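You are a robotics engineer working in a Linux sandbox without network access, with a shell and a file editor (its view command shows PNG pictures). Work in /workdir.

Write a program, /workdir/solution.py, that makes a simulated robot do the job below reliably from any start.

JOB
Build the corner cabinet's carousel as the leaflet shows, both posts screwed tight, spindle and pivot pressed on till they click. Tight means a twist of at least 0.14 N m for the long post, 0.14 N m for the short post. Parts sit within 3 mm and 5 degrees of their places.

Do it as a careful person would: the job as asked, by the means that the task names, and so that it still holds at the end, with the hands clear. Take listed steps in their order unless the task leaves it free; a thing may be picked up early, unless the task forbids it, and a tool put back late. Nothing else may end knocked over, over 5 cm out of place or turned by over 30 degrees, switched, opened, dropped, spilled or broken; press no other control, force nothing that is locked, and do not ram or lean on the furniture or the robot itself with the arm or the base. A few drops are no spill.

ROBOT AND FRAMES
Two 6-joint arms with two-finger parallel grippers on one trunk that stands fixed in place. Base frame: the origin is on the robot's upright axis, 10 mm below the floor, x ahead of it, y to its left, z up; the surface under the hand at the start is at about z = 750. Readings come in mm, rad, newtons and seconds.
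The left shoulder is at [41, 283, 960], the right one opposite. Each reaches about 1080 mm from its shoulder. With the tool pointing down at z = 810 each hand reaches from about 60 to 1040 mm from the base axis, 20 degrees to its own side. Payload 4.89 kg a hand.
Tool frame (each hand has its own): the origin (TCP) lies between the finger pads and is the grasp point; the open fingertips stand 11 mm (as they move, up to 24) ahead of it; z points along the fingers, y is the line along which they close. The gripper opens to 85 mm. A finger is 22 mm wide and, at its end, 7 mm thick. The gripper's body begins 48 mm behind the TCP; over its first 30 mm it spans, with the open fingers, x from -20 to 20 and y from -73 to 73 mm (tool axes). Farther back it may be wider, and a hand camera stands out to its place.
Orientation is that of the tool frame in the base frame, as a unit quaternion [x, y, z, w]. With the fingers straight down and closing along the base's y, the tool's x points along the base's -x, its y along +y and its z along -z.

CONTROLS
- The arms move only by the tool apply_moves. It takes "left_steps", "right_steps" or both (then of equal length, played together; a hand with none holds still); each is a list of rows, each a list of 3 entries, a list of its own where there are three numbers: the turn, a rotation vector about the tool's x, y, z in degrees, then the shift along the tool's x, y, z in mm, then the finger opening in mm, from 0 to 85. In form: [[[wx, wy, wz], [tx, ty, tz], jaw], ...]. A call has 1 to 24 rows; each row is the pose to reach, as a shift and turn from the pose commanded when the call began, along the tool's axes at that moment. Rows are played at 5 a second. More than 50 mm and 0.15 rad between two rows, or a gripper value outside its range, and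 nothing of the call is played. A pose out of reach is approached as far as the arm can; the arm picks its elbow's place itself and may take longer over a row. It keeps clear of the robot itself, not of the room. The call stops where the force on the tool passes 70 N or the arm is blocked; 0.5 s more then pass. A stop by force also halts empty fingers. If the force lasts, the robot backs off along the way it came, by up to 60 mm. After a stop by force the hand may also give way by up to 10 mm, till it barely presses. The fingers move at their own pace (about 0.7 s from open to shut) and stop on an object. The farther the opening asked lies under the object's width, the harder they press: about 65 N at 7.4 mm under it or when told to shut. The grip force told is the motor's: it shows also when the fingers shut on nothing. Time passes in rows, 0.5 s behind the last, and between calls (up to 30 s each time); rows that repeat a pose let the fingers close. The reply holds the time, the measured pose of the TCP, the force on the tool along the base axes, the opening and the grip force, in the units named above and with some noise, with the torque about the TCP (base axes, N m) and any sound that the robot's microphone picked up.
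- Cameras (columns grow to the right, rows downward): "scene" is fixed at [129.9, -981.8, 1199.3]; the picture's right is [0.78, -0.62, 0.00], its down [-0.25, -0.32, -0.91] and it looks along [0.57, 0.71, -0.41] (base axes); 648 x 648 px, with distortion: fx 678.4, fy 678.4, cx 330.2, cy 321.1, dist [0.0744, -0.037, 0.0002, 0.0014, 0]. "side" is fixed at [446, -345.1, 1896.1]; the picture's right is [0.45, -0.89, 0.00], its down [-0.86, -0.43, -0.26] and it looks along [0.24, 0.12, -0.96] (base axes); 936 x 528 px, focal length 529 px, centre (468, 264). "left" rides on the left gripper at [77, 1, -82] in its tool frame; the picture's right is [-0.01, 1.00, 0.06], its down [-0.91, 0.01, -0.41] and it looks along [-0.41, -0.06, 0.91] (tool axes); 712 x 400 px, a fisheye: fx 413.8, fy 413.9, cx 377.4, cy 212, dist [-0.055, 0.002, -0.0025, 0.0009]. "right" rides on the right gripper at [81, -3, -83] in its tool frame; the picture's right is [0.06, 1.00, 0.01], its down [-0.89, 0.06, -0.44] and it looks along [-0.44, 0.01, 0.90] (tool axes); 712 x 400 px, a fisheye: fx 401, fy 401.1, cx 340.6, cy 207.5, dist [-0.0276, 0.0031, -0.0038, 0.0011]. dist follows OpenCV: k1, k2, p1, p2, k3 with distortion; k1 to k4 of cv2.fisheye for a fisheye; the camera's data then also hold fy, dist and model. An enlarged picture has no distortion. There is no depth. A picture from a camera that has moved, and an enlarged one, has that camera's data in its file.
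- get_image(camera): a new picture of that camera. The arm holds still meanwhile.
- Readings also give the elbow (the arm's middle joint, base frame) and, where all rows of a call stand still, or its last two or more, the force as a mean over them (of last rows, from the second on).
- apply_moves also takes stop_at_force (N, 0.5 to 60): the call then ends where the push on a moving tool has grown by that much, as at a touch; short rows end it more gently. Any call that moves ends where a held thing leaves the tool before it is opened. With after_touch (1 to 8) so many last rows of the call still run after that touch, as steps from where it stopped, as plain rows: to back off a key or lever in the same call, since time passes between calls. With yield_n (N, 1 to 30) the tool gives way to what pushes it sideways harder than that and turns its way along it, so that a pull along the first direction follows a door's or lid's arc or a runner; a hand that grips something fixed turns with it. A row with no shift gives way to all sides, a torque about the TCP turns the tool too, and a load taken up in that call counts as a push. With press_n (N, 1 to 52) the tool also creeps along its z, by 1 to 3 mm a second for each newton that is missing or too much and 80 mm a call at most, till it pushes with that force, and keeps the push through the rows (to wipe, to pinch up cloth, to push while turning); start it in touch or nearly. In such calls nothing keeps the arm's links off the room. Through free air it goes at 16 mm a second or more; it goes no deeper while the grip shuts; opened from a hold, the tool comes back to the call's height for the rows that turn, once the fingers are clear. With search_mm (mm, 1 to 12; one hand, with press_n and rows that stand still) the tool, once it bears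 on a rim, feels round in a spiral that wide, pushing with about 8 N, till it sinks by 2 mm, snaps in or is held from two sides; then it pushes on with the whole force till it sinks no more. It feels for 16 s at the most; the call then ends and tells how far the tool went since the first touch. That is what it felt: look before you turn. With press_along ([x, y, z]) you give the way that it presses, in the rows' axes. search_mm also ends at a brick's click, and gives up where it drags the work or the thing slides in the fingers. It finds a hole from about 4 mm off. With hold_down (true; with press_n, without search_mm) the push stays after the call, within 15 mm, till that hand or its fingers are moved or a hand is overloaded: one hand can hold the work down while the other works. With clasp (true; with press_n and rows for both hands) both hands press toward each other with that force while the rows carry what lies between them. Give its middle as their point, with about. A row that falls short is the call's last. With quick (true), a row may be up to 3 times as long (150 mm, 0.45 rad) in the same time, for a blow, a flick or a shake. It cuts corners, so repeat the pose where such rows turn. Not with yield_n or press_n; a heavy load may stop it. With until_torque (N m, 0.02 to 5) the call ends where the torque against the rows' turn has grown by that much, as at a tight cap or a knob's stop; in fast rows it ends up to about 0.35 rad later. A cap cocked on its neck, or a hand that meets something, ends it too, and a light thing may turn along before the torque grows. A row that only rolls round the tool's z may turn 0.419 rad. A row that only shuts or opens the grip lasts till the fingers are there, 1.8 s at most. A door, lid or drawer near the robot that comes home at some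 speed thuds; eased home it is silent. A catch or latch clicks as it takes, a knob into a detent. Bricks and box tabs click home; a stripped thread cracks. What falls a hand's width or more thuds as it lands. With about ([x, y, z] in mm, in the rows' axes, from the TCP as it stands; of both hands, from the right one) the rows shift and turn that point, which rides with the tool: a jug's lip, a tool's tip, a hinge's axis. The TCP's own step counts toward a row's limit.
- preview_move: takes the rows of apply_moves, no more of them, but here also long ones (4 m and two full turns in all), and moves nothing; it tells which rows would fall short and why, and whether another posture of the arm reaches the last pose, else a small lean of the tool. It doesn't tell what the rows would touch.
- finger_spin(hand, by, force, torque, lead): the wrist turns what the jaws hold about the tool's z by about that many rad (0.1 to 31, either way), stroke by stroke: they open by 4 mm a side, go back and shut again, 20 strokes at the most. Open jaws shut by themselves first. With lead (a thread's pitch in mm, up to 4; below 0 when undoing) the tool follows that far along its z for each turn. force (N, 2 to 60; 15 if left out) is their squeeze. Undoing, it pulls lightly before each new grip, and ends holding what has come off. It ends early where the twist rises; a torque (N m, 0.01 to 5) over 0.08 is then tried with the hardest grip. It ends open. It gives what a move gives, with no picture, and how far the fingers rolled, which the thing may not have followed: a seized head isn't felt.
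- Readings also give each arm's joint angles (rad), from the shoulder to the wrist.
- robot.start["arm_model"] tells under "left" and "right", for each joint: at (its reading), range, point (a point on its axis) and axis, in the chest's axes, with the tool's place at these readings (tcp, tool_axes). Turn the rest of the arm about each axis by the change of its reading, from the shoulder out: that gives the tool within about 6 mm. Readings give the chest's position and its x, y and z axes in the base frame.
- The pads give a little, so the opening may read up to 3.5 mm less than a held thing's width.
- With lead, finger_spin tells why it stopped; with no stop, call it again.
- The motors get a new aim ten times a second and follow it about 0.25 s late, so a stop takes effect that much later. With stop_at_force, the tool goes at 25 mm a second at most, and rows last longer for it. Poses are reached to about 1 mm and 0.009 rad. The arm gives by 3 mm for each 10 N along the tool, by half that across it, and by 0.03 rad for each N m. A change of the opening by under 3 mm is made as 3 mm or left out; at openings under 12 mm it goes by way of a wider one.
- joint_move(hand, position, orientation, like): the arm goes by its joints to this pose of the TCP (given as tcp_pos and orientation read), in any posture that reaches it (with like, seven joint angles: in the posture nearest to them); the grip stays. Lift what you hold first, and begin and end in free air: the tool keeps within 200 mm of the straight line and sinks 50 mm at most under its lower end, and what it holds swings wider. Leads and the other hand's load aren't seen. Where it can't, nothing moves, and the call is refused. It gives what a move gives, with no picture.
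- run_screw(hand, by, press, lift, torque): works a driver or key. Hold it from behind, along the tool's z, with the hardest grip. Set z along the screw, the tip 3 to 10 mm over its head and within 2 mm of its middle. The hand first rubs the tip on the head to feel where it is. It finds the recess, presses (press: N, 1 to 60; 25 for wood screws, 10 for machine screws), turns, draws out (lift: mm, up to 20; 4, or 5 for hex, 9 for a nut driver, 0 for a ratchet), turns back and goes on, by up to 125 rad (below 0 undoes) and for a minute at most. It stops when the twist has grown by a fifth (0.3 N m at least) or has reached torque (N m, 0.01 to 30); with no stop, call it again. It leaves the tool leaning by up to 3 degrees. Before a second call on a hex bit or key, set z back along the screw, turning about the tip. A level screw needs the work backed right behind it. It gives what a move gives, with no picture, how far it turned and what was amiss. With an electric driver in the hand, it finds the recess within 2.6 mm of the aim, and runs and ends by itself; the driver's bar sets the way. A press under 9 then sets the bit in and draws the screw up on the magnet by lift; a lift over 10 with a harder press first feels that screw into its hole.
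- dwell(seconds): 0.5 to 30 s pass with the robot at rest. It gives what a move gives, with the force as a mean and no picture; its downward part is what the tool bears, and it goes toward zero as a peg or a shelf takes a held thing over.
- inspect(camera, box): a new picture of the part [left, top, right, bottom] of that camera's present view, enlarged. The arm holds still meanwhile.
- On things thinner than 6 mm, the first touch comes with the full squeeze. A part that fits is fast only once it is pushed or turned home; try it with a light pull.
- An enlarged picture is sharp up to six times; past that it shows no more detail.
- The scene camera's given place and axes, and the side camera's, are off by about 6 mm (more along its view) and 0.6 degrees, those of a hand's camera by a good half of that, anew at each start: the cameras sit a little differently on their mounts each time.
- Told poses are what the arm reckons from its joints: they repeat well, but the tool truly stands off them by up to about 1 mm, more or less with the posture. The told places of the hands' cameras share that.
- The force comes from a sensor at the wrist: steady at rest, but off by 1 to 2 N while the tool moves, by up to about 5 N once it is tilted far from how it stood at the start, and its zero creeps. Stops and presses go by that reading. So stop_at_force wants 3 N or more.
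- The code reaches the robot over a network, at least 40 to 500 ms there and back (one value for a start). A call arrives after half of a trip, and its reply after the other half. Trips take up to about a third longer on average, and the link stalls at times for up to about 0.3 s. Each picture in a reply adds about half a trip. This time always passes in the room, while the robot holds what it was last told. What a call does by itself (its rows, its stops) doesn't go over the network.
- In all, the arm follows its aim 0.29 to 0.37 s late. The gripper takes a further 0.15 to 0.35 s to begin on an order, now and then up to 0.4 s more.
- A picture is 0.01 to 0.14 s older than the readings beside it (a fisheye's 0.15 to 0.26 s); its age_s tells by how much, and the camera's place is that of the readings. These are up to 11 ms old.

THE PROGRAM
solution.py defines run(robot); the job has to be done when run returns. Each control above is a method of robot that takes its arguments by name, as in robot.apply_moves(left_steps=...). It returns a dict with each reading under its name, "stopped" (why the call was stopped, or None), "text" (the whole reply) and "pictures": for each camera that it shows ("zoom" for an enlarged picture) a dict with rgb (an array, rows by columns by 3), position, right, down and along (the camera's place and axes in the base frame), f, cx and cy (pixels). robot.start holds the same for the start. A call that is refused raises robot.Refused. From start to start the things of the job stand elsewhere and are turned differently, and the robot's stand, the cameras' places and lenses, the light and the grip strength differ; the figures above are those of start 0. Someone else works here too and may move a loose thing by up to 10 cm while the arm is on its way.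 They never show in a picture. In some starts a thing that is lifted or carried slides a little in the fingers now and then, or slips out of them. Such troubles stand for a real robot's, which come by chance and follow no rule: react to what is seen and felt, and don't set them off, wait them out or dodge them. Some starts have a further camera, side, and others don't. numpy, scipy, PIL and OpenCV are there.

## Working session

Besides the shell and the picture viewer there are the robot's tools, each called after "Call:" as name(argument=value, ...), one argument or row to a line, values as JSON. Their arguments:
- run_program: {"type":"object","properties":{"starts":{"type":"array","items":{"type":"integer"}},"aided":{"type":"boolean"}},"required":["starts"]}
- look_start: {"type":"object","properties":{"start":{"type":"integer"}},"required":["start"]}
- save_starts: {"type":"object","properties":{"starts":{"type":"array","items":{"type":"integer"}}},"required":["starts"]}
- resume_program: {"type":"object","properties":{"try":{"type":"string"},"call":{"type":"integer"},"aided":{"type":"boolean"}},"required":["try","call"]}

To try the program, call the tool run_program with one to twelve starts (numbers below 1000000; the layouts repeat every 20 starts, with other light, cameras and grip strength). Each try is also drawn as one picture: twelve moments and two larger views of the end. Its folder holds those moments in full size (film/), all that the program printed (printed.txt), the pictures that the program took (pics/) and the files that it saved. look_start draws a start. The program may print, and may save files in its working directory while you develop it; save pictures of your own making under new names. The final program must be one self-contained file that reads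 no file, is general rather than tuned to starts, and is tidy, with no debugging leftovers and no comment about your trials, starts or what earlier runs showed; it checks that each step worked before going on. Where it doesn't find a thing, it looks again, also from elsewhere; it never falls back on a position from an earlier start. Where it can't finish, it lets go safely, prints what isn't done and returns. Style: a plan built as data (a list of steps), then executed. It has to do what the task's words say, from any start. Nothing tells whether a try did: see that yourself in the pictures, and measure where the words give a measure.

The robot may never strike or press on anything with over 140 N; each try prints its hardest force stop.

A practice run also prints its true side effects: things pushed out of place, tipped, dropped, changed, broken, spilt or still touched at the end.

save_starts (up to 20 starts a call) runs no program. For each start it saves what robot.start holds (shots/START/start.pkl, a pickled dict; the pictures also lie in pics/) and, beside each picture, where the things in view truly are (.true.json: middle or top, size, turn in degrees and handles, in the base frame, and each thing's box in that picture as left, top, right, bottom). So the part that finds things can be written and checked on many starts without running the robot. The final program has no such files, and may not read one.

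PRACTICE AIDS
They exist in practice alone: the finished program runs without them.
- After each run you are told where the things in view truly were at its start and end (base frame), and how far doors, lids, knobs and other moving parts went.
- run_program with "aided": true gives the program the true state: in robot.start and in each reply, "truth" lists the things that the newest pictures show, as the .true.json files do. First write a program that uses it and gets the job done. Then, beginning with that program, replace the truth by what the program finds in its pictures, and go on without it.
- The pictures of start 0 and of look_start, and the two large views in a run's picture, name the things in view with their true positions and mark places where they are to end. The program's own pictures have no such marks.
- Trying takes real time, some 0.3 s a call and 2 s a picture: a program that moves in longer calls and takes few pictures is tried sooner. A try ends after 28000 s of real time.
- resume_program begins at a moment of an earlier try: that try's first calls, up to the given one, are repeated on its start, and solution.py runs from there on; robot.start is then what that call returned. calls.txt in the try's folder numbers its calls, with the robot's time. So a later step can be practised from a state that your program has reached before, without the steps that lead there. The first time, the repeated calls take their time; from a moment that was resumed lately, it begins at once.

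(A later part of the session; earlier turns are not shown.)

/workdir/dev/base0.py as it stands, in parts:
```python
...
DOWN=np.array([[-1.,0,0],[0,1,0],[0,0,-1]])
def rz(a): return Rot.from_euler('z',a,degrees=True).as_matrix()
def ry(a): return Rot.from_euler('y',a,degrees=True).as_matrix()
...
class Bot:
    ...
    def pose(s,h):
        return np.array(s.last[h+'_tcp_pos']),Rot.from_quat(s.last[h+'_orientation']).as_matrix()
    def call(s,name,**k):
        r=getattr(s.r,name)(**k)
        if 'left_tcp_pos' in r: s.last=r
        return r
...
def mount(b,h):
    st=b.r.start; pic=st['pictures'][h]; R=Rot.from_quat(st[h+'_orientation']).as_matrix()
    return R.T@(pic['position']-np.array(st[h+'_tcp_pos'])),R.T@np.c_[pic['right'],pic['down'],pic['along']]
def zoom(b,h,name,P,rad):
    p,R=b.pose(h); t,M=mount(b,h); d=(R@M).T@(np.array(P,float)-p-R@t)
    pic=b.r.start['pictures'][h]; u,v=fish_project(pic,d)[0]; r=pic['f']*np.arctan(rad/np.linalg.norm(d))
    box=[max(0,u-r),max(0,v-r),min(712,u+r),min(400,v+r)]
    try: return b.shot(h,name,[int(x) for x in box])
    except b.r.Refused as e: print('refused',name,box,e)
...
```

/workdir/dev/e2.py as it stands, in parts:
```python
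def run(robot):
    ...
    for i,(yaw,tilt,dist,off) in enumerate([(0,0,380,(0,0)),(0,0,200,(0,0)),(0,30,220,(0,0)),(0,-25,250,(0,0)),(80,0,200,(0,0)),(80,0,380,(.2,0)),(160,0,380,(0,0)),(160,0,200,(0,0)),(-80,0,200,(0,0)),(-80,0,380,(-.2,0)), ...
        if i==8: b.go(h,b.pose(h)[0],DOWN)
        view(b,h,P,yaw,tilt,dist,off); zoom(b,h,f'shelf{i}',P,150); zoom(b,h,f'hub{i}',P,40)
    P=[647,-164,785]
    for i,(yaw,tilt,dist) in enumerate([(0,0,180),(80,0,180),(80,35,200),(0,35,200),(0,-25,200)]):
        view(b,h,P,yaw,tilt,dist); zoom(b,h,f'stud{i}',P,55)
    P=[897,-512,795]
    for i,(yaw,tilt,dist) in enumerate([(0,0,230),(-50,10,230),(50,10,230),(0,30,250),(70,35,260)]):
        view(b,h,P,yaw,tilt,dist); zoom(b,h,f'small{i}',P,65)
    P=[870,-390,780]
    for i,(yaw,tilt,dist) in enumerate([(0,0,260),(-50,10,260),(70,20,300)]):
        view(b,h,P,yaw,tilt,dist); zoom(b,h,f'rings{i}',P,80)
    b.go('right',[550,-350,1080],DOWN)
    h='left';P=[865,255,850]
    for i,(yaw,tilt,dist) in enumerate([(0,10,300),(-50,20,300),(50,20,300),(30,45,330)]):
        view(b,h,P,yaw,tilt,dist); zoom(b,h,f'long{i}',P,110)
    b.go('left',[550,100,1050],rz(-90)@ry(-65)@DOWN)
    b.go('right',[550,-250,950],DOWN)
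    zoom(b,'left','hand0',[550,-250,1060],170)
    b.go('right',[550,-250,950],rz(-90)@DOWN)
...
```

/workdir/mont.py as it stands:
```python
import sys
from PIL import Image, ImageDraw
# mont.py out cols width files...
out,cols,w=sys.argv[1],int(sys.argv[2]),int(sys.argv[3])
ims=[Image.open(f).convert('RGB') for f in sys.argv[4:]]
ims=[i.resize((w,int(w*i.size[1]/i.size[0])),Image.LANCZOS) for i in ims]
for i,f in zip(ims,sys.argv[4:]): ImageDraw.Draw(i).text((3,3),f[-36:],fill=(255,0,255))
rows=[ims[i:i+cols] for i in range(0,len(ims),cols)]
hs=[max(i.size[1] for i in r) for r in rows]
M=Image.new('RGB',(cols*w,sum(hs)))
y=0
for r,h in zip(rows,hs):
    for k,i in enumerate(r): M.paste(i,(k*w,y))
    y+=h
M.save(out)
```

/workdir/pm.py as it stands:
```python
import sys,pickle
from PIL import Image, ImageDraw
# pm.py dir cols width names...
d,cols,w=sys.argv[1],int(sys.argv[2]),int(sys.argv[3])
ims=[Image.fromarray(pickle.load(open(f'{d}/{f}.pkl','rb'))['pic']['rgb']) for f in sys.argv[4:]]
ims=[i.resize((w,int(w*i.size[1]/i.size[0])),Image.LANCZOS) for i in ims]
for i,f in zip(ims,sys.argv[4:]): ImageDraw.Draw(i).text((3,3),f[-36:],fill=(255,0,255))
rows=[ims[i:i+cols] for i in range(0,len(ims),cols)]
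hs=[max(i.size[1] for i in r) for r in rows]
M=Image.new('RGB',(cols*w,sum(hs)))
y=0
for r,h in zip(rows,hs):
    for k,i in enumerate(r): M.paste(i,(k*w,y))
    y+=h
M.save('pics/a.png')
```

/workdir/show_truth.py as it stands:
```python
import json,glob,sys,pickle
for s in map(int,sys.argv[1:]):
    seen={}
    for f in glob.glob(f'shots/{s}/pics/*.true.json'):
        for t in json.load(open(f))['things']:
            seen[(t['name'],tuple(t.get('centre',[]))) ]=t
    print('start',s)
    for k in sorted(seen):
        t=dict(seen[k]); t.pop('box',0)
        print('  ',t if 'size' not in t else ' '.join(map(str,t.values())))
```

View /workdir/pics/a.png

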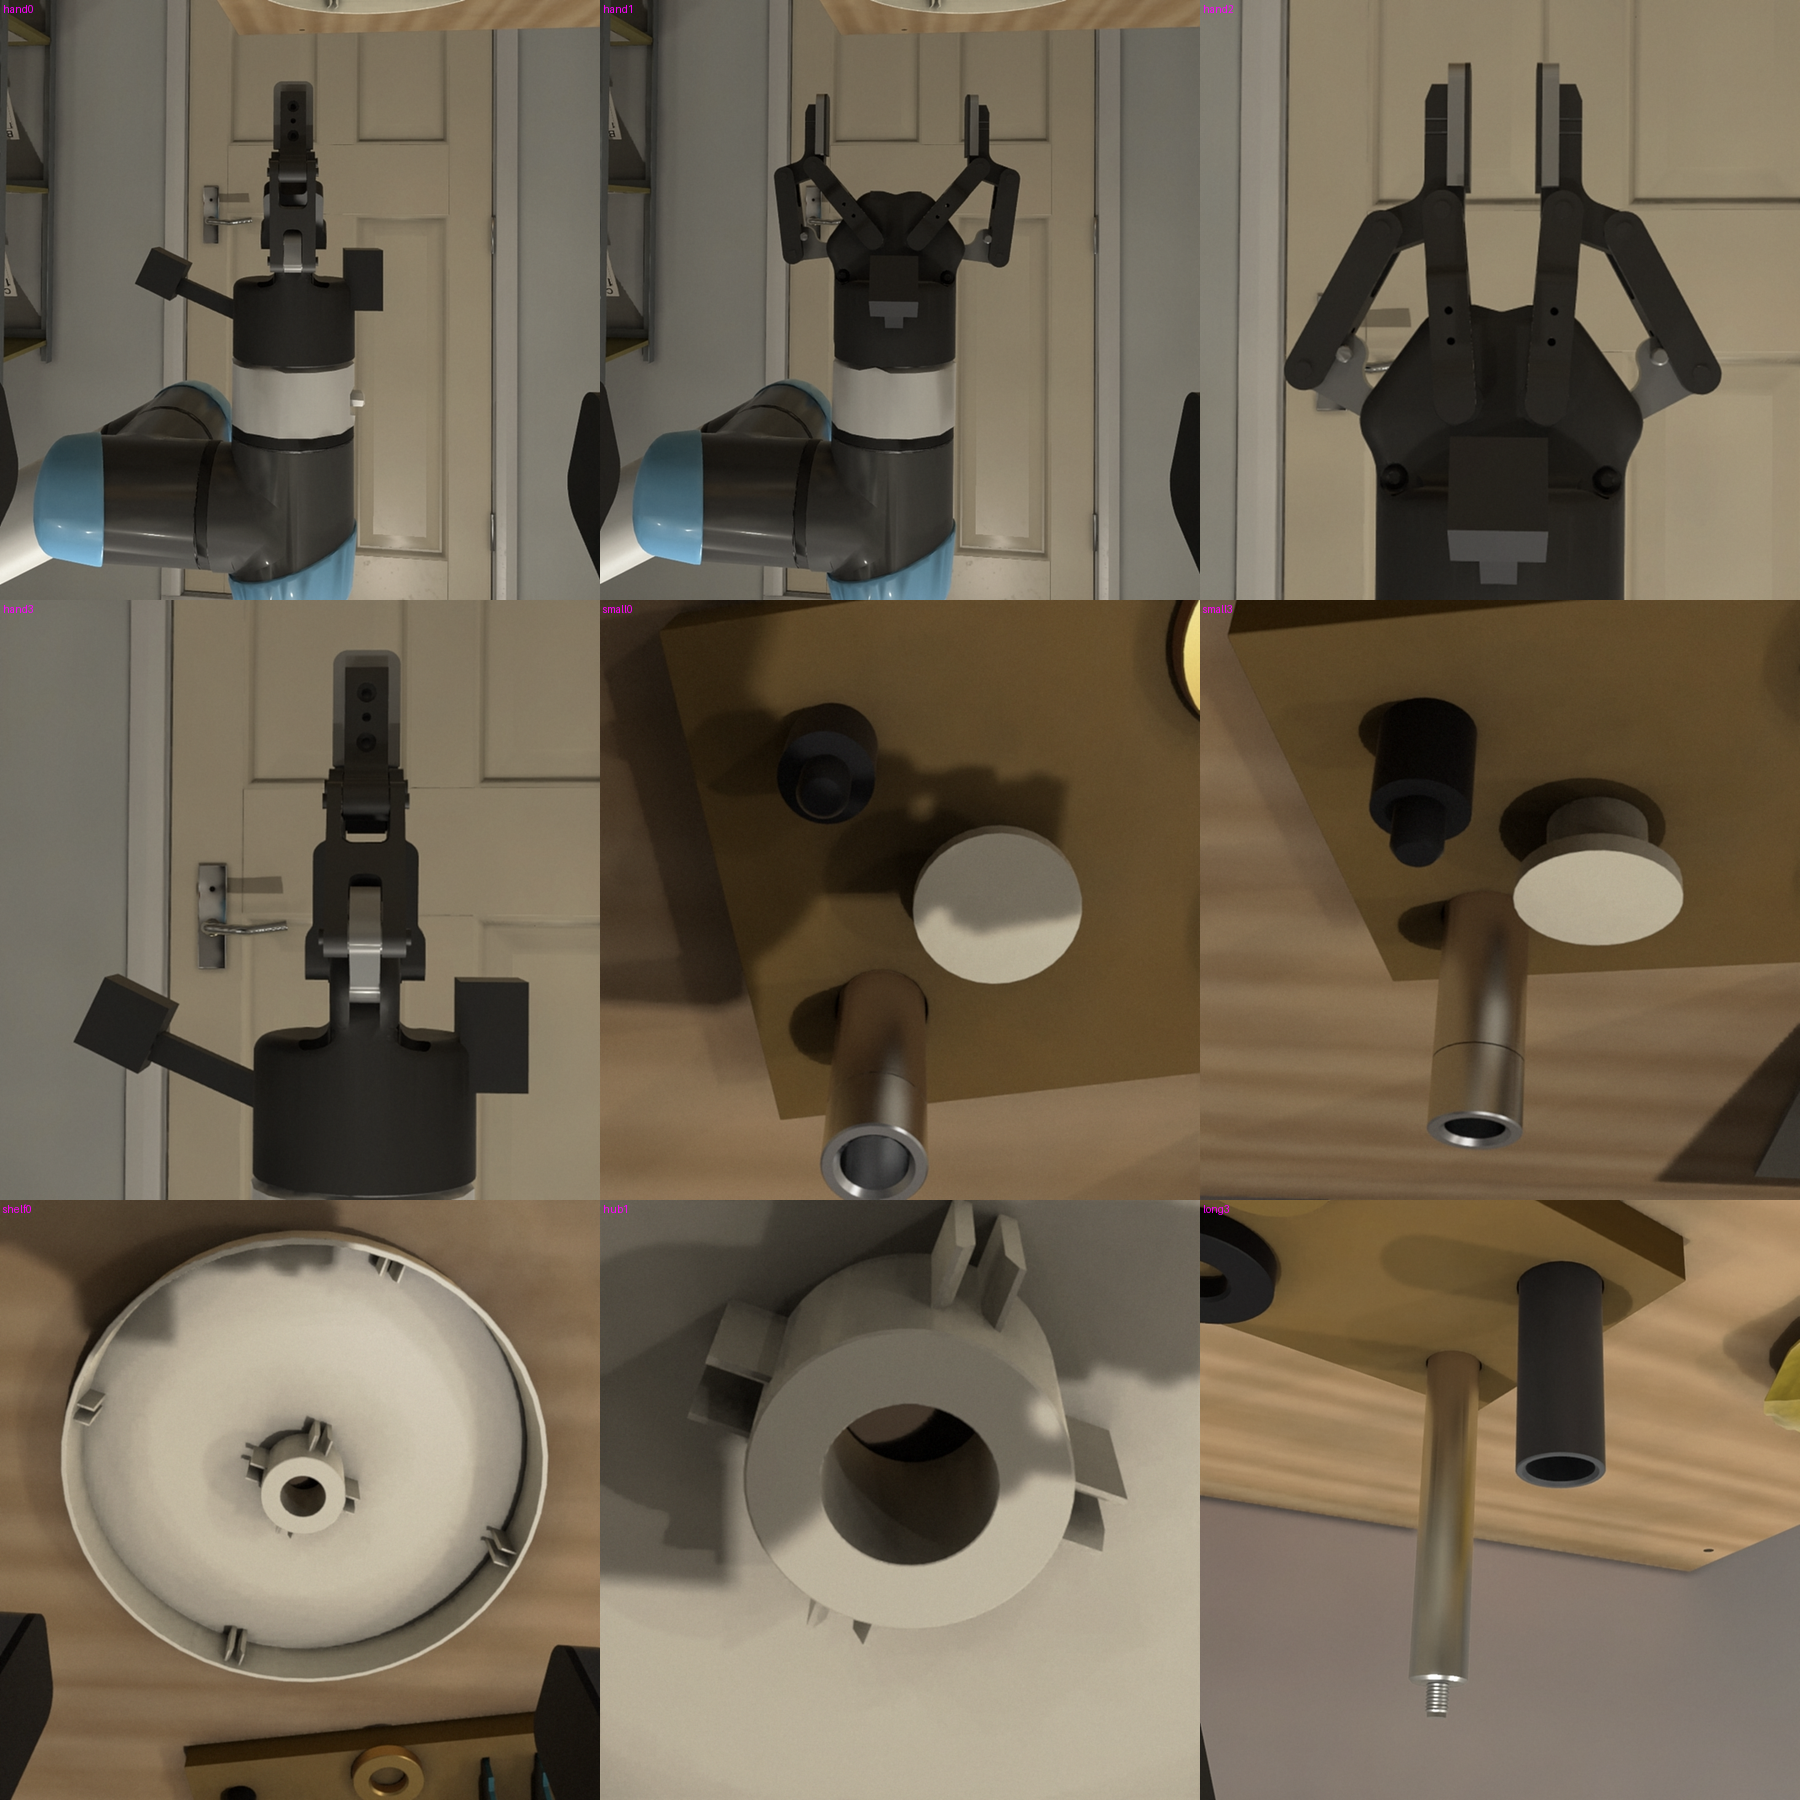

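```bash
cd /workdir; cat > dev/m1.py <<'E'
import numpy as np,pickle,cv2
from scipy.spatial.transform import Rotation as Rot
from scipy.optimize import least_squares
from scipy.ndimage import map_coordinates
D='runs/003_start0/'
class V:
    def __init__(s,name,d=D):
        s.d=pickle.load(open(d+name+'.pkl','rb')); p=s.d['pic']; s.name=name
        s.p0=p['position']; s.R0=Rot.from_matrix(np.c_[p['right'],p['down'],p['along']]).as_matrix(); s.f=p['f']; s.c=np.array([p['cx'],p['cy']]); s.rgb=p['rgb']
        s.g=cv2.GaussianBlur(np.sqrt(s.rgb.astype(np.float32)+4),(0,0),1.0); s.cal(np.zeros(6))
    def cal(s,x):
        s.p=s.p0+s.R0@x[:3]; s.R=s.R0@Rot.from_rotvec(np.radians(x[3:6])).as_matrix()
        s.k=1+(x[6]/100 if len(x)>6 else 0)
    def proj(s,P):
        q=(P-s.p)@s.R; return s.c+s.k*s.f*q[...,:2]/q[...,2:]
    def ray(s,uv):
        uv=np.asarray(uv,float); q=(uv-s.c)/s.f/s.k; return np.concatenate([q,np.ones(q.shape[:-1]+(1,))],-1)@s.R.T
    def onz(s,uv,z):
        d=s.ray(uv); return s.p+d*((z-s.p[2])/d[...,2:])
    def edges(s,P,T,rng):
        uv=s.proj(P); t=s.proj(P+0.1*T)-uv; n=np.c_[t[:,1],-t[:,0]]; n/=np.linalg.norm(n,axis=1)[:,None]
        o=np.arange(-rng-1,rng+1.01,.5); q=uv[:,None]+o[None,:,None]*n[:,None]
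        pr=np.stack([map_coordinates(s.g[...,c],[q[...,1],q[...,0]],order=1,mode='nearest') for c in range(3)],-1)
        g=np.linalg.norm(pr[:,2:]-pr[:,:-2],axis=2); k=g[:,1:-1].argmax(1)+1; i=np.arange(len(P))
        a,b,c=g[i,k-1],g[i,k],g[i,k+1]; d=np.clip(.5*(a-c)/np.minimum(a-2*b+c,-1e-9),-1,1)
        return uv+n*(o[k+1]+.5*d)[:,None],b
def circ(c,r,n=90,a0=0,a1=360):
    a=np.radians(np.linspace(a0,a1,n,endpoint=False)); return np.array(c)+r*np.c_[np.cos(a),np.sin(a),0*a],np.c_[-np.sin(a),np.cos(a),0*a]
def findcirc(v,c,r,span=8):
    best=[]
    gx=cv2.Sobel(v.g.mean(2),cv2.CV_32F,1,0);gy=cv2.Sobel(v.g.mean(2),cv2.CV_32F,0,1)
    gx=cv2.GaussianBlur(gx,(0,0),2);gy=cv2.GaussianBlur(gy,(0,0),2)
    for dx in np.arange(-span,span,.4):
        for dy in np.arange(-span,span,.4):
            P,T=circ(np.array(c)+[dx,dy,0],r,40); uv=v.proj(P); n=uv-uv.mean(0); n/=np.linalg.norm(n,axis=1)[:,None]
            u=np.clip(uv.round().astype(int),0,711); best.append((np.sqrt(np.abs(gx[u[:,1],u[:,0]]*n[:,0]+gy[u[:,1],u[:,0]]*n[:,1])).mean(),dx,dy))
    _,dx,dy=max(best); x=np.array([c[0]+dx,c[1]+dy,r])
    for rng in(8,4,2):
        uv,w=v.edges(*circ([x[0],x[1],c[2]],x[2]),rng); Q=v.onz(uv,c[2])
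        x=least_squares(lambda x:np.hypot(*(Q[:,:2]-x[:2]).T)-x[2],x,loss='cauchy',f_scale=.1).x
    return x,uv
if __name__=='__main__':
    vs=[V(f'hub{i}') for i in range(11)]; obs=[]
    for v in vs:
        x,uv=findcirc(v,[626,-502,787],11.9); print(v.name,x.round(2),v.f); obs.append(uv)
    for npar in (6,7):
        def res(x):
            o=[]
            for v,uv in zip(vs,obs):
                v.cal(x[4:]); Q=v.onz(uv,x[2]); o.append(np.hypot(*(Q[:,:2]-x[:2]).T)-x[3])
            return np.concatenate(o)
        r=least_squares(res,np.r_[626,-502,787,12,np.zeros(npar)],loss='soft_l1',f_scale=.3); print(r.x.round(3),r.fun.std())
        res(r.x)
        for v in vs:
            x,uv=findcirc(v,r.x[:3],r.x[3],2); x2,_=findcirc(v,np.r_[x[:2],r.x[2]],22.3,.5); print(v.name,(x-r.x[[0,1,3]]).round(2),x2[2].round(2))
        if npar==6: np.save('dev/cal0r.npy',r.x[4:])
E
python3 dev/m1.py
```

```text
hub0 [ 623.39 -500.95   12.1 ] 2656.1
hub1 [ 623.61 -501.33   11.96] 1755.2
hub2 [ 622.29 -501.46   11.85] 1936.4
hub3 [ 623.98 -500.89   12.11] 2189.1
hub4 [ 624.51 -503.34   12.  ] 1755.2
hub5 [ 625.02 -502.64   12.11] 2656.1
hub6 [ 626.17 -502.91   12.13] 2656.1
hub7 [ 626.17 -502.97   12.11] 2656.1
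hub8 [ 625.5  -500.19   11.97] 1745.5
hub9 [ 626.24 -499.86   12.06] 2656.1
hub10 [ 625.59 -499.19   11.93] 2192.1
[ 6.25188e+02 -5.01816e+02  7.86657e+02  1.22020e+01 -4.94000e-01
  1.48000e+00 -2.61600e+00  6.20000e-02 -4.30000e-02 -2.74000e-01] 0.17134618861064113
hub0 [-0.42  0.16  0.  ] 22.59
hub1 [-0.01 -0.09 -0.03] 22.43
hub2 [-0.19 -0.18 -0.08] 22.68
hub3 [0.03 0.32 0.05] 22.76
hub4 [ 0.14 -0.07  0.01] 22.38
hub5 [0.07 0.11 0.01] 22.46
hub6 [0.05 0.1  0.03] 22.61
hub7 [-0.02  0.01  0.03] 22.61
hub8 [ 0.02 -0.04 -0.01] 22.7
hub9 [-0.03 -0.12 -0.02] 22.42
hub10 [ 0.29 -0.16 -0.04] 22.68
[ 6.25189e+02 -5.01816e+02  7.86656e+02  1.22150e+01 -4.98000e-01
  1.49000e+00 -3.68700e+00  6.30000e-02 -4.20000e-02 -2.74000e-01
  2.97000e-01] 0.17095588948143353
hub0 [-0.42  0.16 -0.01] 22.58
hub1 [-0.01 -0.09 -0.01] 22.47
hub2 [-0.19 -0.18 -0.07] 22.72
hub3 [0.03 0.33 0.06] 22.79
hub4 [ 0.14 -0.07  0.02] 22.43
hub5 [ 0.08  0.11 -0.  ] 22.46
hub6 [0.05 0.1  0.02] 22.6
hub7 [-0.02  0.01  0.02] 22.61
hub8 [ 0.01 -0.04  0.  ] 22.75
hub9 [-0.02 -0.12 -0.04] 22.41
hub10 [ 0.28 -0.17 -0.04] 22.71
```

```bash
cd /workdir; cat > dev/m2.py <<'E'
from m1 import *
cal=np.load('dev/cal0r.npy')
def VV(n):
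    v=V(n); v.cal(cal); return v
def tri(obs):
    A=np.zeros((3,3));b=np.zeros(3)
    for v,uv in obs:
        d=v.ray(uv); d/=np.linalg.norm(d); M=np.eye(3)-np.outer(d,d); A+=M; b+=M@v.p
    return np.linalg.solve(A,b)
def elev(v,c,z0,z1,half,k=8):
    "picture laid on the upright plane through c that faces the camera"
    d=np.array(c[:2])-v.p[:2]; d/=np.linalg.norm(d); e=np.array([d[1],-d[0],0])
    a,z=np.meshgrid(np.arange(-half,half,1/k),np.arange(z1,z0,-1/k)); P=np.r_[c[:2],0]+a[...,None]*e+z[...,None]*[0,0,1]
    uv=v.proj(P).astype(np.float32); return cv2.remap(v.rgb,uv[...,0],uv[...,1],cv2.INTER_LINEAR)
def rzmap(vs,c,zr,rr,k=8):
    "edge evidence for circles (r,z) about the axis c"
    out=0
    for v in vs:
        gx=cv2.Sobel(v.g,cv2.CV_32F,1,0);gy=cv2.Sobel(v.g,cv2.CV_32F,0,1)
        r,z=np.meshgrid(np.arange(0,rr,1/k),np.arange(zr[1],zr[0],-1/k)); acc=0
        for a in np.radians(np.arange(0,360,8)):
            P=np.stack([c[0]+r*np.cos(a),c[1]+r*np.sin(a),z],-1); uv=v.proj(P); t=v.proj(P+.1*np.array([-np.sin(a),np.cos(a),0]))-uv; t/=np.linalg.norm(t,axis=2)[...,None]
            uv=uv.astype(np.float32); X=cv2.remap(gx,uv[...,0],uv[...,1],1);Y=cv2.remap(gy,uv[...,0],uv[...,1],1)
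            n=np.linalg.norm(X*t[...,1:]-Y*t[...,:1],axis=2); m=np.linalg.norm(X*t[...,:1]+Y*t[...,1:],axis=2)
            acc=acc+np.maximum(n-2*m,0)/(n+.7)
        out=out+acc/45/len(vs)
    return out
def peaks(m,zr,k=8,n=9):
    from scipy.ndimage import maximum_filter
    i,j=np.nonzero((m==maximum_filter(m,5))&(m>.1)); o=np.argsort(-m[i,j])[:n]
    return sorted([(round(float(zr[1]-i[q]/k),2),float(j[q]/k),round(float(m[i[q],j[q]]),2)) for q in o])
def fitc(vs,c,r):
    x=np.r_[c,r]
    for rng in (10,5,3,2):
        obs=[v.edges(*circ(x[:3],x[3]),rng)[0] for v in vs]
        x=least_squares(lambda x:np.concatenate([np.hypot(*(v.onz(uv,x[2])[:,:2]-x[:2]).T)-x[3] for v,uv in zip(vs,obs)]),x,loss='cauchy',f_scale=.25).x
    return x
if __name__=='__main__':
    vs=[VV(f'small{i}') for i in range(5)]; K=712/600; ims=[]
    for name,a,b,r in [('pivot',(397,308),(398,297),18.6),('spindle',(222,192),(217,250),4),('post',(274,562),(275,529),11.3)]:
        c=tri([(vs[0],np.array(a)*K),(vs[3],np.array(b)*K)])
        if name=='spindle': x=fitc(vs,c-[0,0,14],10)
        else: x=fitc(vs,c,r)
        m=rzmap(vs,x,(765,845),24); print(name,c.round(1),x.round(2),peaks(m,(765,845))); ims.append(m)
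    vs=[VV(f'stud{i}') for i in range(5)]
    x=fitc(vs,[646.5,-164,793],4); m=rzmap(vs,x,(760,840),48); print('stud',x,peaks(m,(760,840),n=14)); ims.append(m)
    vs=[VV(f'rings{i}') for i in range(3)]
    for c,r in (([838.3,-430,779.5],24),([908.3,-399,781.5],29)):
        x=fitc(vs,c,r); m=rzmap(vs,x,(760,840),32); print('ring',x,peaks(m,(760,840))); ims.append(m)
    cv2.imwrite('pics/b.png',np.clip(np.hstack(ims)*600,0,255))
E
PYTHONPATH=dev python3 dev/m2.py; python3 pm.py runs/003_start0 3 600 stud0 stud3 small4 rings0 rings2 long1
```

```text
Traceback (most recent call last):
  File "/workdir/dev/m2.py", line 1, in <module>
    from m1 import *
  File "/workdir/dev/m1.py", line 1, in <module>
    import numpy as np,pickle,cv2
ModuleNotFoundError: No module named 'cv2'
```

View /workdir/pics/a.png

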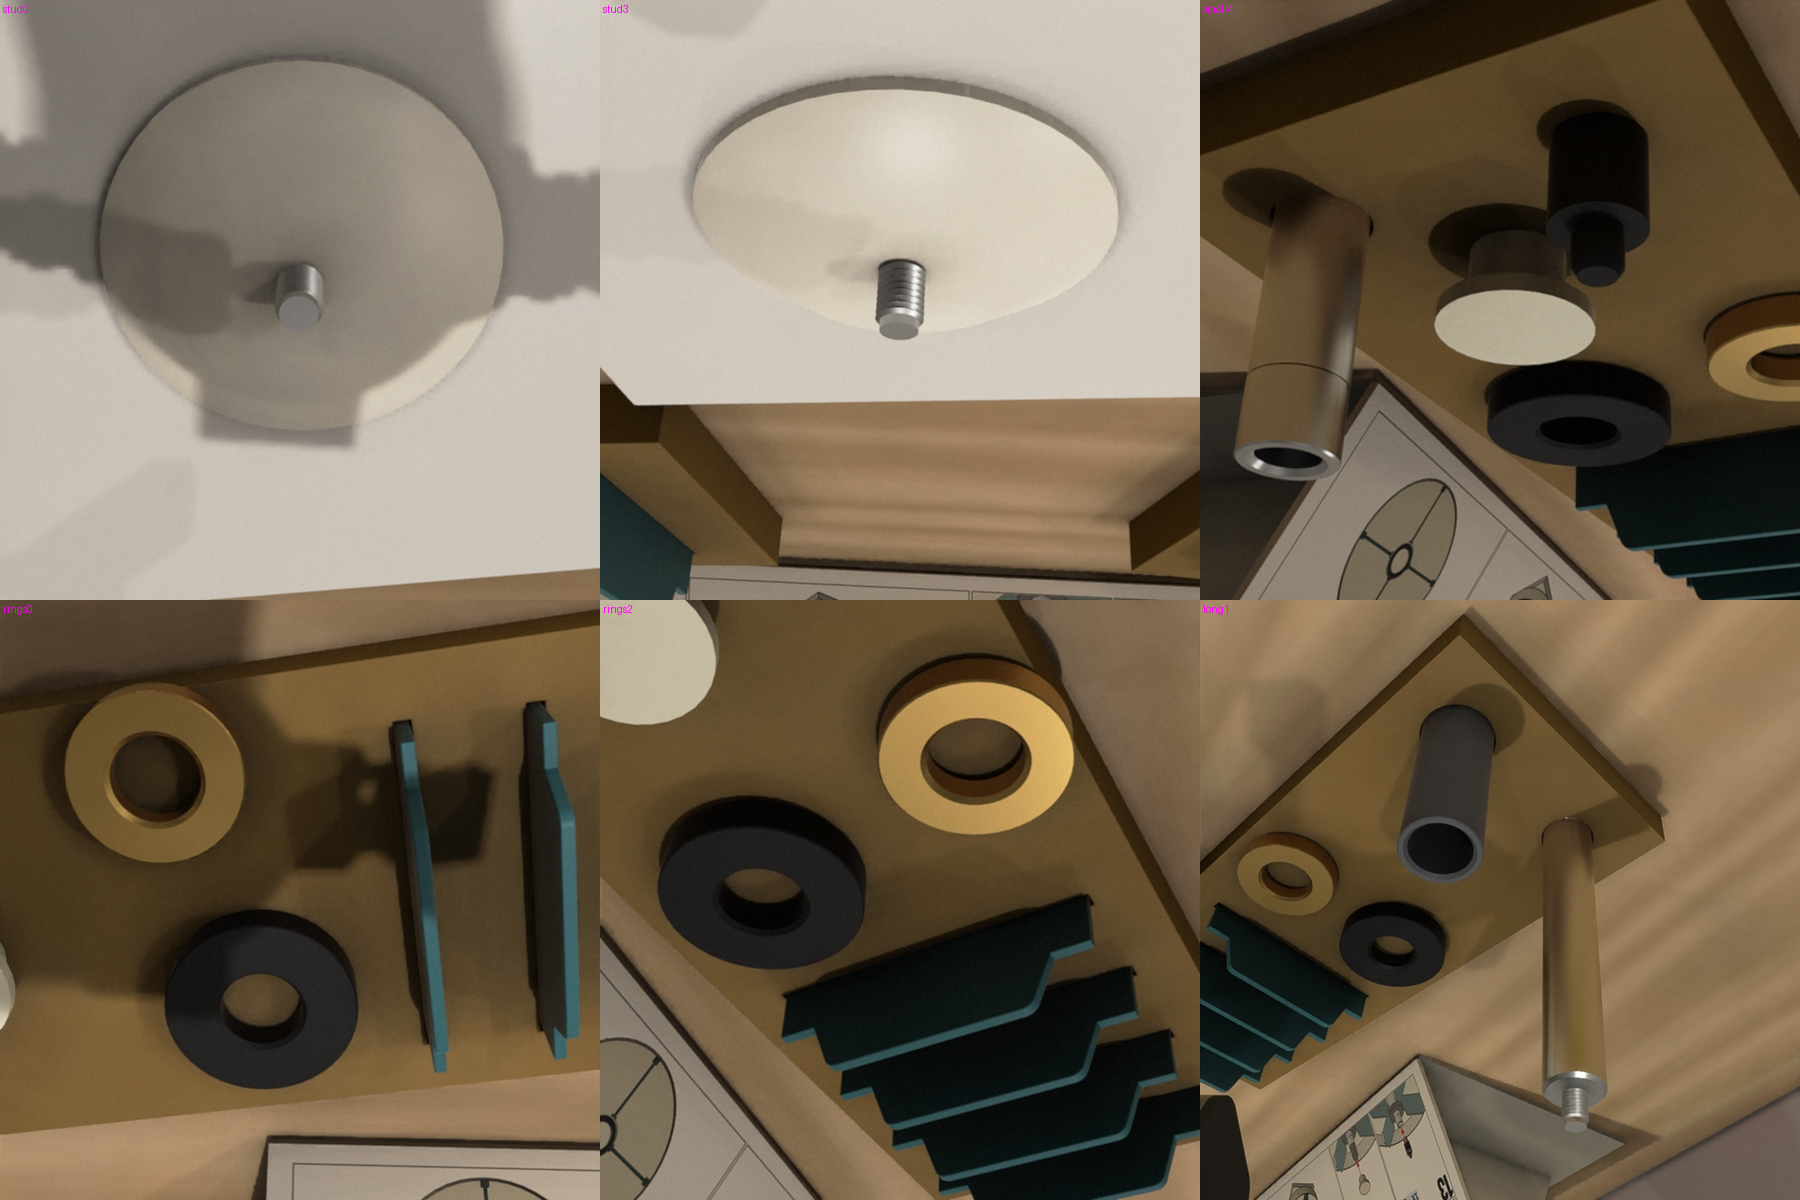

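```bash
cd /workdir; python3 dev/m2.py; cat > dev/m3.py <<'E'
from m2 import *
K=712/600
vs=[VV(f'shelf{i}') for i in (0,5,6,9,3,2)]
x=fitc(vs[:4],[625.2,-501.8,786.7],12.2); print(x)
m=rzmap(vs,x,(745,795),135,k=5); 
print(peaks(m,(745,795),k=5,n=14))
vs=[V(f'long{i}') for i in range(4)]
c=tri([(vs[1],np.array([375,486])*K),(vs[3],np.array([238,478])*K)]); print(c)
print(tri([(vs[1],np.array([375,527])*K),(vs[3],np.array([237,516])*K)]))
print('sleeve top',tri([(vs[1],np.array([240,248])*K),(vs[3],np.array([360,269])*K)]))
# divider outline
v=VV('rings2'); a=np.radians(12); e=np.array([np.cos(a),np.sin(a),0]); n=np.array([-e[1],e[0],0]); c=np.array([872.3,-354.8,753.7])-1.9*n
for uv in [(183,435),(212,427),(228,462),(234,465),(430,407),(437,400),(452,355),(490,342),(187,397),(487,297)]:
    d=v.ray(np.array(uv)*K); P=v.p+d*((c-v.p)@n)/(d@n); print(uv,np.round([(P-c)@e/.932,(P-c)[2]/.932],1))
v=VV('shelf0'); ims=[]
for v,z,cx in((VV('hub0'),786.7-9.3,0),(VV('shelf0'),786.7-9.3,105),(VV('shelf5'),786.7-9.3,105)):
    a=np.radians(-17); X,Y=np.meshgrid(np.arange(-35,35,.1)+cx,np.arange(-15,15,.1)); P=np.stack([625.2+X*np.cos(a)-Y*np.sin(a),-501.8+X*np.sin(a)+Y*np.cos(a),z+0*X],-1)
    uv=v.proj(P).astype(np.float32); ims.append(cv2.remap(v.rgb,uv[...,0],uv[...,1],2))
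cv2.imwrite('pics/b.png',np.hstack([np.vstack(ims),cv2.resize(VV('hub2').rgb,(900,900))])[...,::-1])
E
python3 dev/m3.py
```

```text
pivot [ 901.9 -489.6  789.6] [ 901.7  -489.54  791.32   19.54] [(768.0, 10.75, 0.16), (768.88, 11.5, 0.21), (770.5, 12.5, 0.24), (771.12, 12.875, 0.22), (783.12, 18.25, 0.18), (786.5, 19.625, 0.34), (786.62, 22.5, 0.17), (791.0, 19.5, 0.84), (793.38, 22.25, 0.17)]
spindle [ 871.1 -530.2  802. ] [ 872.04 -530.24  788.78   11.25] [(769.12, 10.75, 0.34), (770.88, 11.5, 0.27), (791.25, 10.75, 0.43), (791.38, 5.625, 0.26), (793.88, 9.5, 0.21), (800.12, 5.75, 0.26), (800.5, 5.625, 0.26), (801.12, 5.5, 0.26), (802.62, 4.25, 0.37)]
post [ 944.2 -514.8  830.8] [ 944.27 -514.54  831.7    11.55] [(768.88, 12.625, 0.26), (813.62, 11.75, 0.23), (830.0, 9.625, 0.24), (830.38, 7.5, 0.55), (831.12, 10.125, 0.3), (831.62, 11.5, 0.53), (832.0, 9.0, 0.56), (833.0, 9.75, 0.36), (834.62, 4.125, 0.21)]
stud [ 647.15599246 -164.6402121   792.20802121    3.7038076 ] [(765.25, 42.625, 0.33), (766.62, 42.25, 0.37), (767.0, 43.125, 0.38), (767.5, 43.375, 0.39), (769.0, 41.75, 0.53), (770.12, 42.625, 0.35), (771.25, 42.25, 0.27), (778.5, 4.0, 0.34), (778.88, 4.875, 0.37), (787.88, 1.25, 0.28), (789.0, 3.625, 0.28), (789.62, 4.625, 0.29), (790.62, 3.75, 0.33), (792.25, 3.75, 0.6)]
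ring [ 839.18113922 -430.36912221  779.25453652   23.93931878] [(770.62, 24.125, 0.32), (771.38, 24.375, 0.33), (772.75, 11.625, 0.41), (773.75, 10.875, 0.37), (774.25, 10.375, 0.36), (777.62, 12.375, 0.65), (779.0, 23.75, 0.64), (779.5, 13.625, 0.73), (779.5, 23.625, 0.63)]
ring [ 908.65621355 -398.95544847  780.61983412   28.65604047] [(768.38, 27.875, 0.38), (769.75, 28.75, 0.37), (770.5, 29.125, 0.36), (771.12, 29.25, 0.36), (775.5, 31.875, 0.34), (776.25, 31.875, 0.34), (779.5, 12.25, 0.64), (780.62, 28.625, 0.76), (781.12, 13.5, 0.56)]
[ 625.21583562 -501.75631607  786.46157483   12.00557667]
[(748.6, 129.6, 0.58), (751.4, 130.2, 0.56), (752.6, 130.2, 0.55), (755.6, 127.0, 0.55), (755.8, 127.8, 0.55), (778.4, 130.2, 0.69), (780.8, 127.6, 0.69), (781.6, 127.4, 0.69), (781.6, 130.0, 0.83), (784.0, 127.6, 0.68), (784.6, 125.8, 0.57), (784.8, 128.2, 0.68), (786.2, 12.2, 0.9), (786.6, 22.2, 0.66)]
[906.25920927 250.21289382 912.95297821]
[905.92464674 250.10690741 928.41319397]
sleeve top [831.29748355 261.07154524 847.88680231]
(183, 435) [54.8 34.2]
(212, 427) [43.3 34.7]
(228, 462) [35.4 51.2]
(234, 465) [33.  53.1]
(430, 407) [-34.2  53.5]
(437, 400) [-36.5  51.7]
(452, 355) [-42.2  36.5]
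(490, 342) [-54.4  36.2]
(187, 397) [55.4 17.8]
(487, 297) [-55.   17.9][ WARN:0@24.364] global loadsave.cpp:1063 imwrite_ Unsupported depth image for selected encoder is fallbacked to CV_8U.
```

View /workdir/pics/b.png

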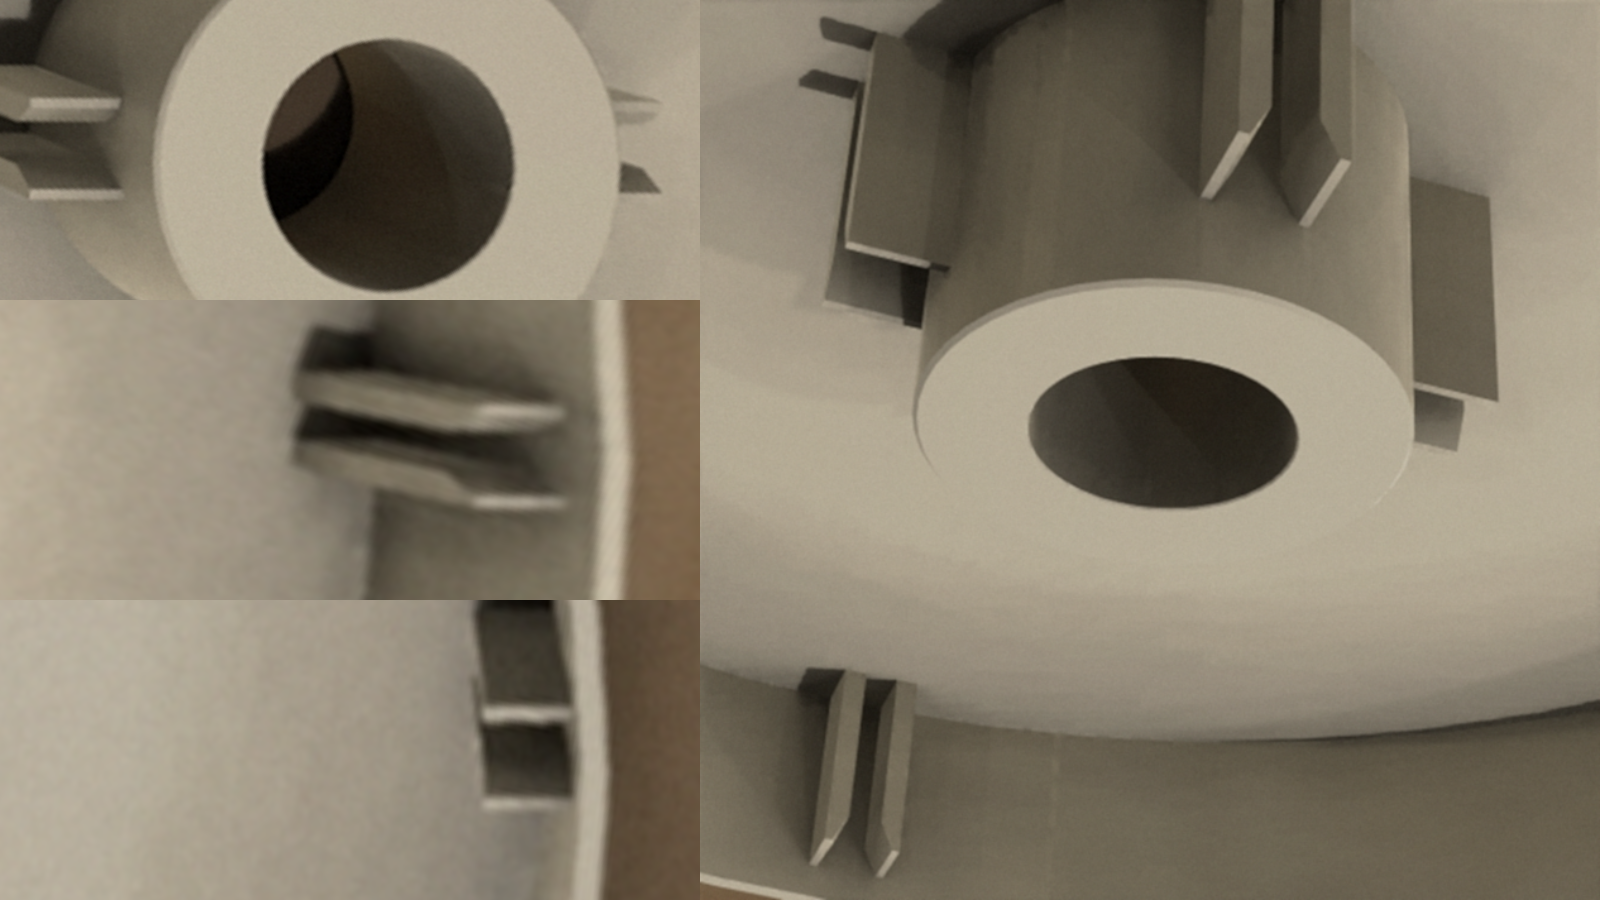

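```bash
cd /workdir
cat > dev/base1.py <<'E'
class B2(Bot):
    def __init__(s,robot):
        Bot.__init__(s,robot); s.cmd={h:s.pose(h) for h in('left','right')}
    def show(s,h,r,tag=''):
        extra=[l for l in r['text'].split('\n') if not l.startswith(('left_','right_','chest','t:')) and 'joints allow' not in l]
        print(tag,'t',r['t'],r[h+'_tcp_pos'],'j7',r[h+'_joint angles'][6],'F',r[h+'_force'],'T',r[h+'_ft_torque'],'o',r[h+'_opening'],r[h+'_grip_force'],r['stopped'],extra)
    def sync(s,h): s.cmd[h]=s.pose(h)
    def go(s,h,p,R=None,jaw=None,step=45,rstep=0.14,tag='go',**k):
        if jaw is not None: s.jaw[h]=jaw
        while True:
            p0,R0=s.cmd[h]
            if R is None: R=R0
            d=R0.T@(np.array(p,float)-p0); w=Rot.from_matrix(R0.T@R).as_rotvec()
            n=int(max(1,np.ceil(np.linalg.norm(d)/step),np.ceil(np.linalg.norm(w)/rstep))); m=min(n,24)
            rows=[[list(np.degrees(w)*i/n),list(d*i/n),s.jaw[h]] for i in range(1,m+1)]
            r=s.call('apply_moves',**{h+'_steps':rows},**k)
            s.cmd[h]=(p0+R0@d*m/n,R0@Rot.from_rotvec(w*m/n).as_matrix())
            if r['stopped'] or 'press_n' in k or 'yield_n' in k: s.sync(h)
            if n<=24 or r['stopped']: break
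        s.show(h,r,tag); return r
    def rel(s,h,d,**k): return s.go(h,s.cmd[h][0]+np.array(d,float),**k)
    def grip(s,h,jaw): return s.rel(h,[0,0,0],jaw=jaw,tag='grip')
E
cat > dev/e3.py <<'E'
def run(robot):
    b=B2(robot); h='left'
    b.go('right',[640,-430,900],rz(90)@ry(-35)@DOWN)
    b.go(h,[905.8,251,980],DOWN,jaw=50); b.go(h,[905.8,251,895]); b.grip(h,0); b.rel(h,[0,0,0])
    b.rel(h,[0,0,30],step=10); b.go(h,[800,150,1010]); b.go(h,[647.1,-164.5,1010]); b.go(h,[647.1,-164.5,940])
    zoom(b,'right','s0',[647,-164,795],30); zoom(b,'left','h0',[647,-164,850],100)
    b.rel(h,[0,0,-16],step=1,stop_at_force=5,tag='down'); b.rel(h,[0,0,0])
    zoom(b,'right','s1',[647,-164,795],30)
    for i in range(2):
        b.go(h,b.cmd[h][0],rz(-75)@b.cmd[h][1],rstep=.3,press_n=6,tag='turn')
    zoom(b,'right','s2',[647,-164,795],30)
    for i in range(5):
        r=b.call('finger_spin',hand=h,by=20,lead=1.5,torque=0.22,force=20); b.show(h,r,'spin'); b.sync(h)
        r=zoom(b,'right',f's{3+i}',[647,-164,795],30); print([t for t in r['truth'] if 'base' in t['name']])
E
cat dev/base0.py dev/base1.py dev/e3.py > solution.py
```

```text
(no output)
```

Call:
run_program(
  starts=[0],
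  aided=true,
)

```text
start 0: the program ran to its end; ended at 193 s after 27 calls; force stops 0; side effects: the hand isn't clear of carousel post1; picture: runs/004_start0/film.png
truly, at the start (base frame, mm): carousel base middle [647.0, -164.0, 771.0], turned 101.0 degrees; thrust bearing middle [809.0, 144.0, 775.0], turned 42.0 degrees; carousel shelf middle [611.0, 96.0, 769.0], turned -79.0 degrees; shelf divider middle [825.0, -18.0, 779.0], turned 171.0 degrees; shelf divider middle [831.0, 16.0, 779.0], turned 171.0 degrees; shelf divider middle [836.0, 51.0, 779.0], turned 171.0 degrees; shelf divider middle [841.0, 86.0, 779.0], turned 171.0 degrees; lock ring middle [878.0, 135.0, 776.0], turned 173.0 degrees; spacer sleeve middle [831.0, 262.0, 800.0], turned 54.0 degrees; thrust bearing middle [839.0, -430.0, 775.0], turned 7.0 degrees; carousel shelf middle [626.0, -502.0, 769.0], turned -17.0 degrees; shelf divider middle [851.0, -251.0, 779.0], turned -168.0 degrees; shelf divider middle [858.0, -285.0, 779.0], turned -168.0 degrees; shelf divider middle [866.0, -320.0, 779.0], turned -168.0 degrees; shelf divider middle [873.0, -355.0, 779.0], turned -168.0 degrees; lock ring middle [909.0, -399.0, 776.0], turned 111.0 degrees
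truly, at the end (base frame, mm): carousel base middle [647.0, -163.0, 771.0], turned 77.0 degrees; thrust bearing middle [809.0, 144.0, 775.0], turned 43.0 degrees; carousel shelf middle [611.0, 96.0, 769.0], turned -79.0 degrees; shelf divider middle [825.0, -18.0, 779.0], turned 171.0 degrees; shelf divider middle [830.0, 17.0, 779.0], turned 171.0 degrees; shelf divider middle [836.0, 52.0, 779.0], turned 171.0 degrees; shelf divider middle [841.0, 87.0, 779.0], turned 171.0 degrees; lock ring middle [878.0, 135.0, 776.0], turned 173.0 degrees; spacer sleeve middle [831.0, 262.0, 800.0], turned 54.0 degrees; thrust bearing middle [839.0, -430.0, 775.0], turned 7.0 degrees; carousel shelf middle [626.0, -502.0, 769.0], turned -17.0 degrees; shelf divider middle [851.0, -251.0, 779.0], turned -168.0 degrees; shelf divider middle [858.0, -285.0, 779.0], turned -168.0 degrees; shelf divider middle [866.0, -320.0, 779.0], turned -168.0 degrees; shelf divider middle [873.0, -355.0, 779.0], turned -168.0 degrees; lock ring middle [909.0, -399.0, 776.0], turned 111.0 degrees
): the force on the tool changed by as much as was asked; the commanded pose now lies on the row's line, as far along as the tool got ["stopped in row 17 (left hand): the force on the tool changed by as much as was asked; the commanded pose now lies on the row's line, as far along as the tool got"]
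go t 25.3 [647.4, -164.2, 927.8] j7 0.62 F [0.6, -0.2, -2.8] T [0.05, 0.1, 0.03] o 23.2 64.6 None []
turn t 27.7 [646.3, -165.2, 927.4] j7 -0.689 F [-1.2, -2.1, 4.0] T [0.03, 0.03, 0.03] o 23.2 64.3 None []
turn t 29.6 [645.6, -164.8, 927.1] j7 -1.998 F [-1.8, -1.7, 2.3] T [0.0, 0.02, 0.03] o 23.2 64.3 None []
spin t 92.4 [646.7, -164.4, 923.8] j7 -2.693 F [-0.2, 0.2, -0.3] T [-0.03, -0.04, 0.01] o 34.9 0.1 None ['fingers rolled: 16.406', 'strokes: 6']
[{'name': 'carousel base', 'centre': [647.0, -163.0, 771.0], 'size': [186.0, 186.0, 43.0], 'yaw': 101.0, 'tilt': 0, 'foot_top_z': [750.0, 793.0]}]
spin t 152.1 [646.1, -163.5, 921.8] j7 0.442 F [0.2, 0.3, -0.1] T [-0.05, 0.02, 0.01] o 35.1 0.0 the twist at the wrist rose to the torque asked for ['fingers rolled: 10.28', 'strokes: 6', 'stopped: the twist at the wrist rose to the torque asked for']
[{'name': 'carousel base', 'centre': [647.0, -163.0, 771.0], 'size': [186.0, 186.0, 43.0], 'yaw': 90.0, 'tilt': 0, 'foot_top_z': [750.0, 793.0]}]
spin t 165.2 [645.7, -163.2, 921.9] j7 0.354 F [-0.3, 0.1, -0.5] T [-0.01, -0.05, 0.0] o 34.9 0.2 the twist at the wrist rose to the torque asked for ['fingers rolled: 0.017', 'strokes: 2', 'stopped: the twist at the wrist rose to the torque asked for']
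[{'name': 'carousel base', 'centre': [647.0, -163.0, 771.0], 'size': [186.0, 186.0, 43.0], 'yaw': 89.0, 'tilt': 0, 'foot_top_z': [750.0, 793.0]}]
spin t 178.4 [645.8, -163.0, 921.9] j7 0.225 F [0.3, 0.1, 0.0] T [-0.02, 0.04, 0.01] o 34.9 0.1 the twist at the wrist rose to the torque asked for ['fingers rolled: 0.017', 'strokes: 2', 'stopped: the twist at the wrist rose to the torque asked for']
[{'name': 'carousel base', 'centre': [647.0, -163.0, 771.0], 'size': [186.0, 186.0, 43.0], 'yaw': 83.0, 'tilt': 0, 'foot_top_z': [750.0, 793.0]}]
spin t 191.9 [646.2, -163.1, 921.8] j7 0.11 F [-0.1, 0.2, -0.3] T [-0.04, -0.01, 0.0] o 34.9 0.1 the twist at the wrist rose to the torque asked for ['fingers rolled: 0.017', 'strokes: 2', 'stopped: the twist at the wrist rose to the torque asked for']
[{'name': 'carousel base', 'centre': [647.0, -163.0, 771.0], 'size': [186.0, 186.0, 43.0], 'yaw': 77.0, 'tilt': 0, 'foot_top_z': [750.0, 793.0]}]
```

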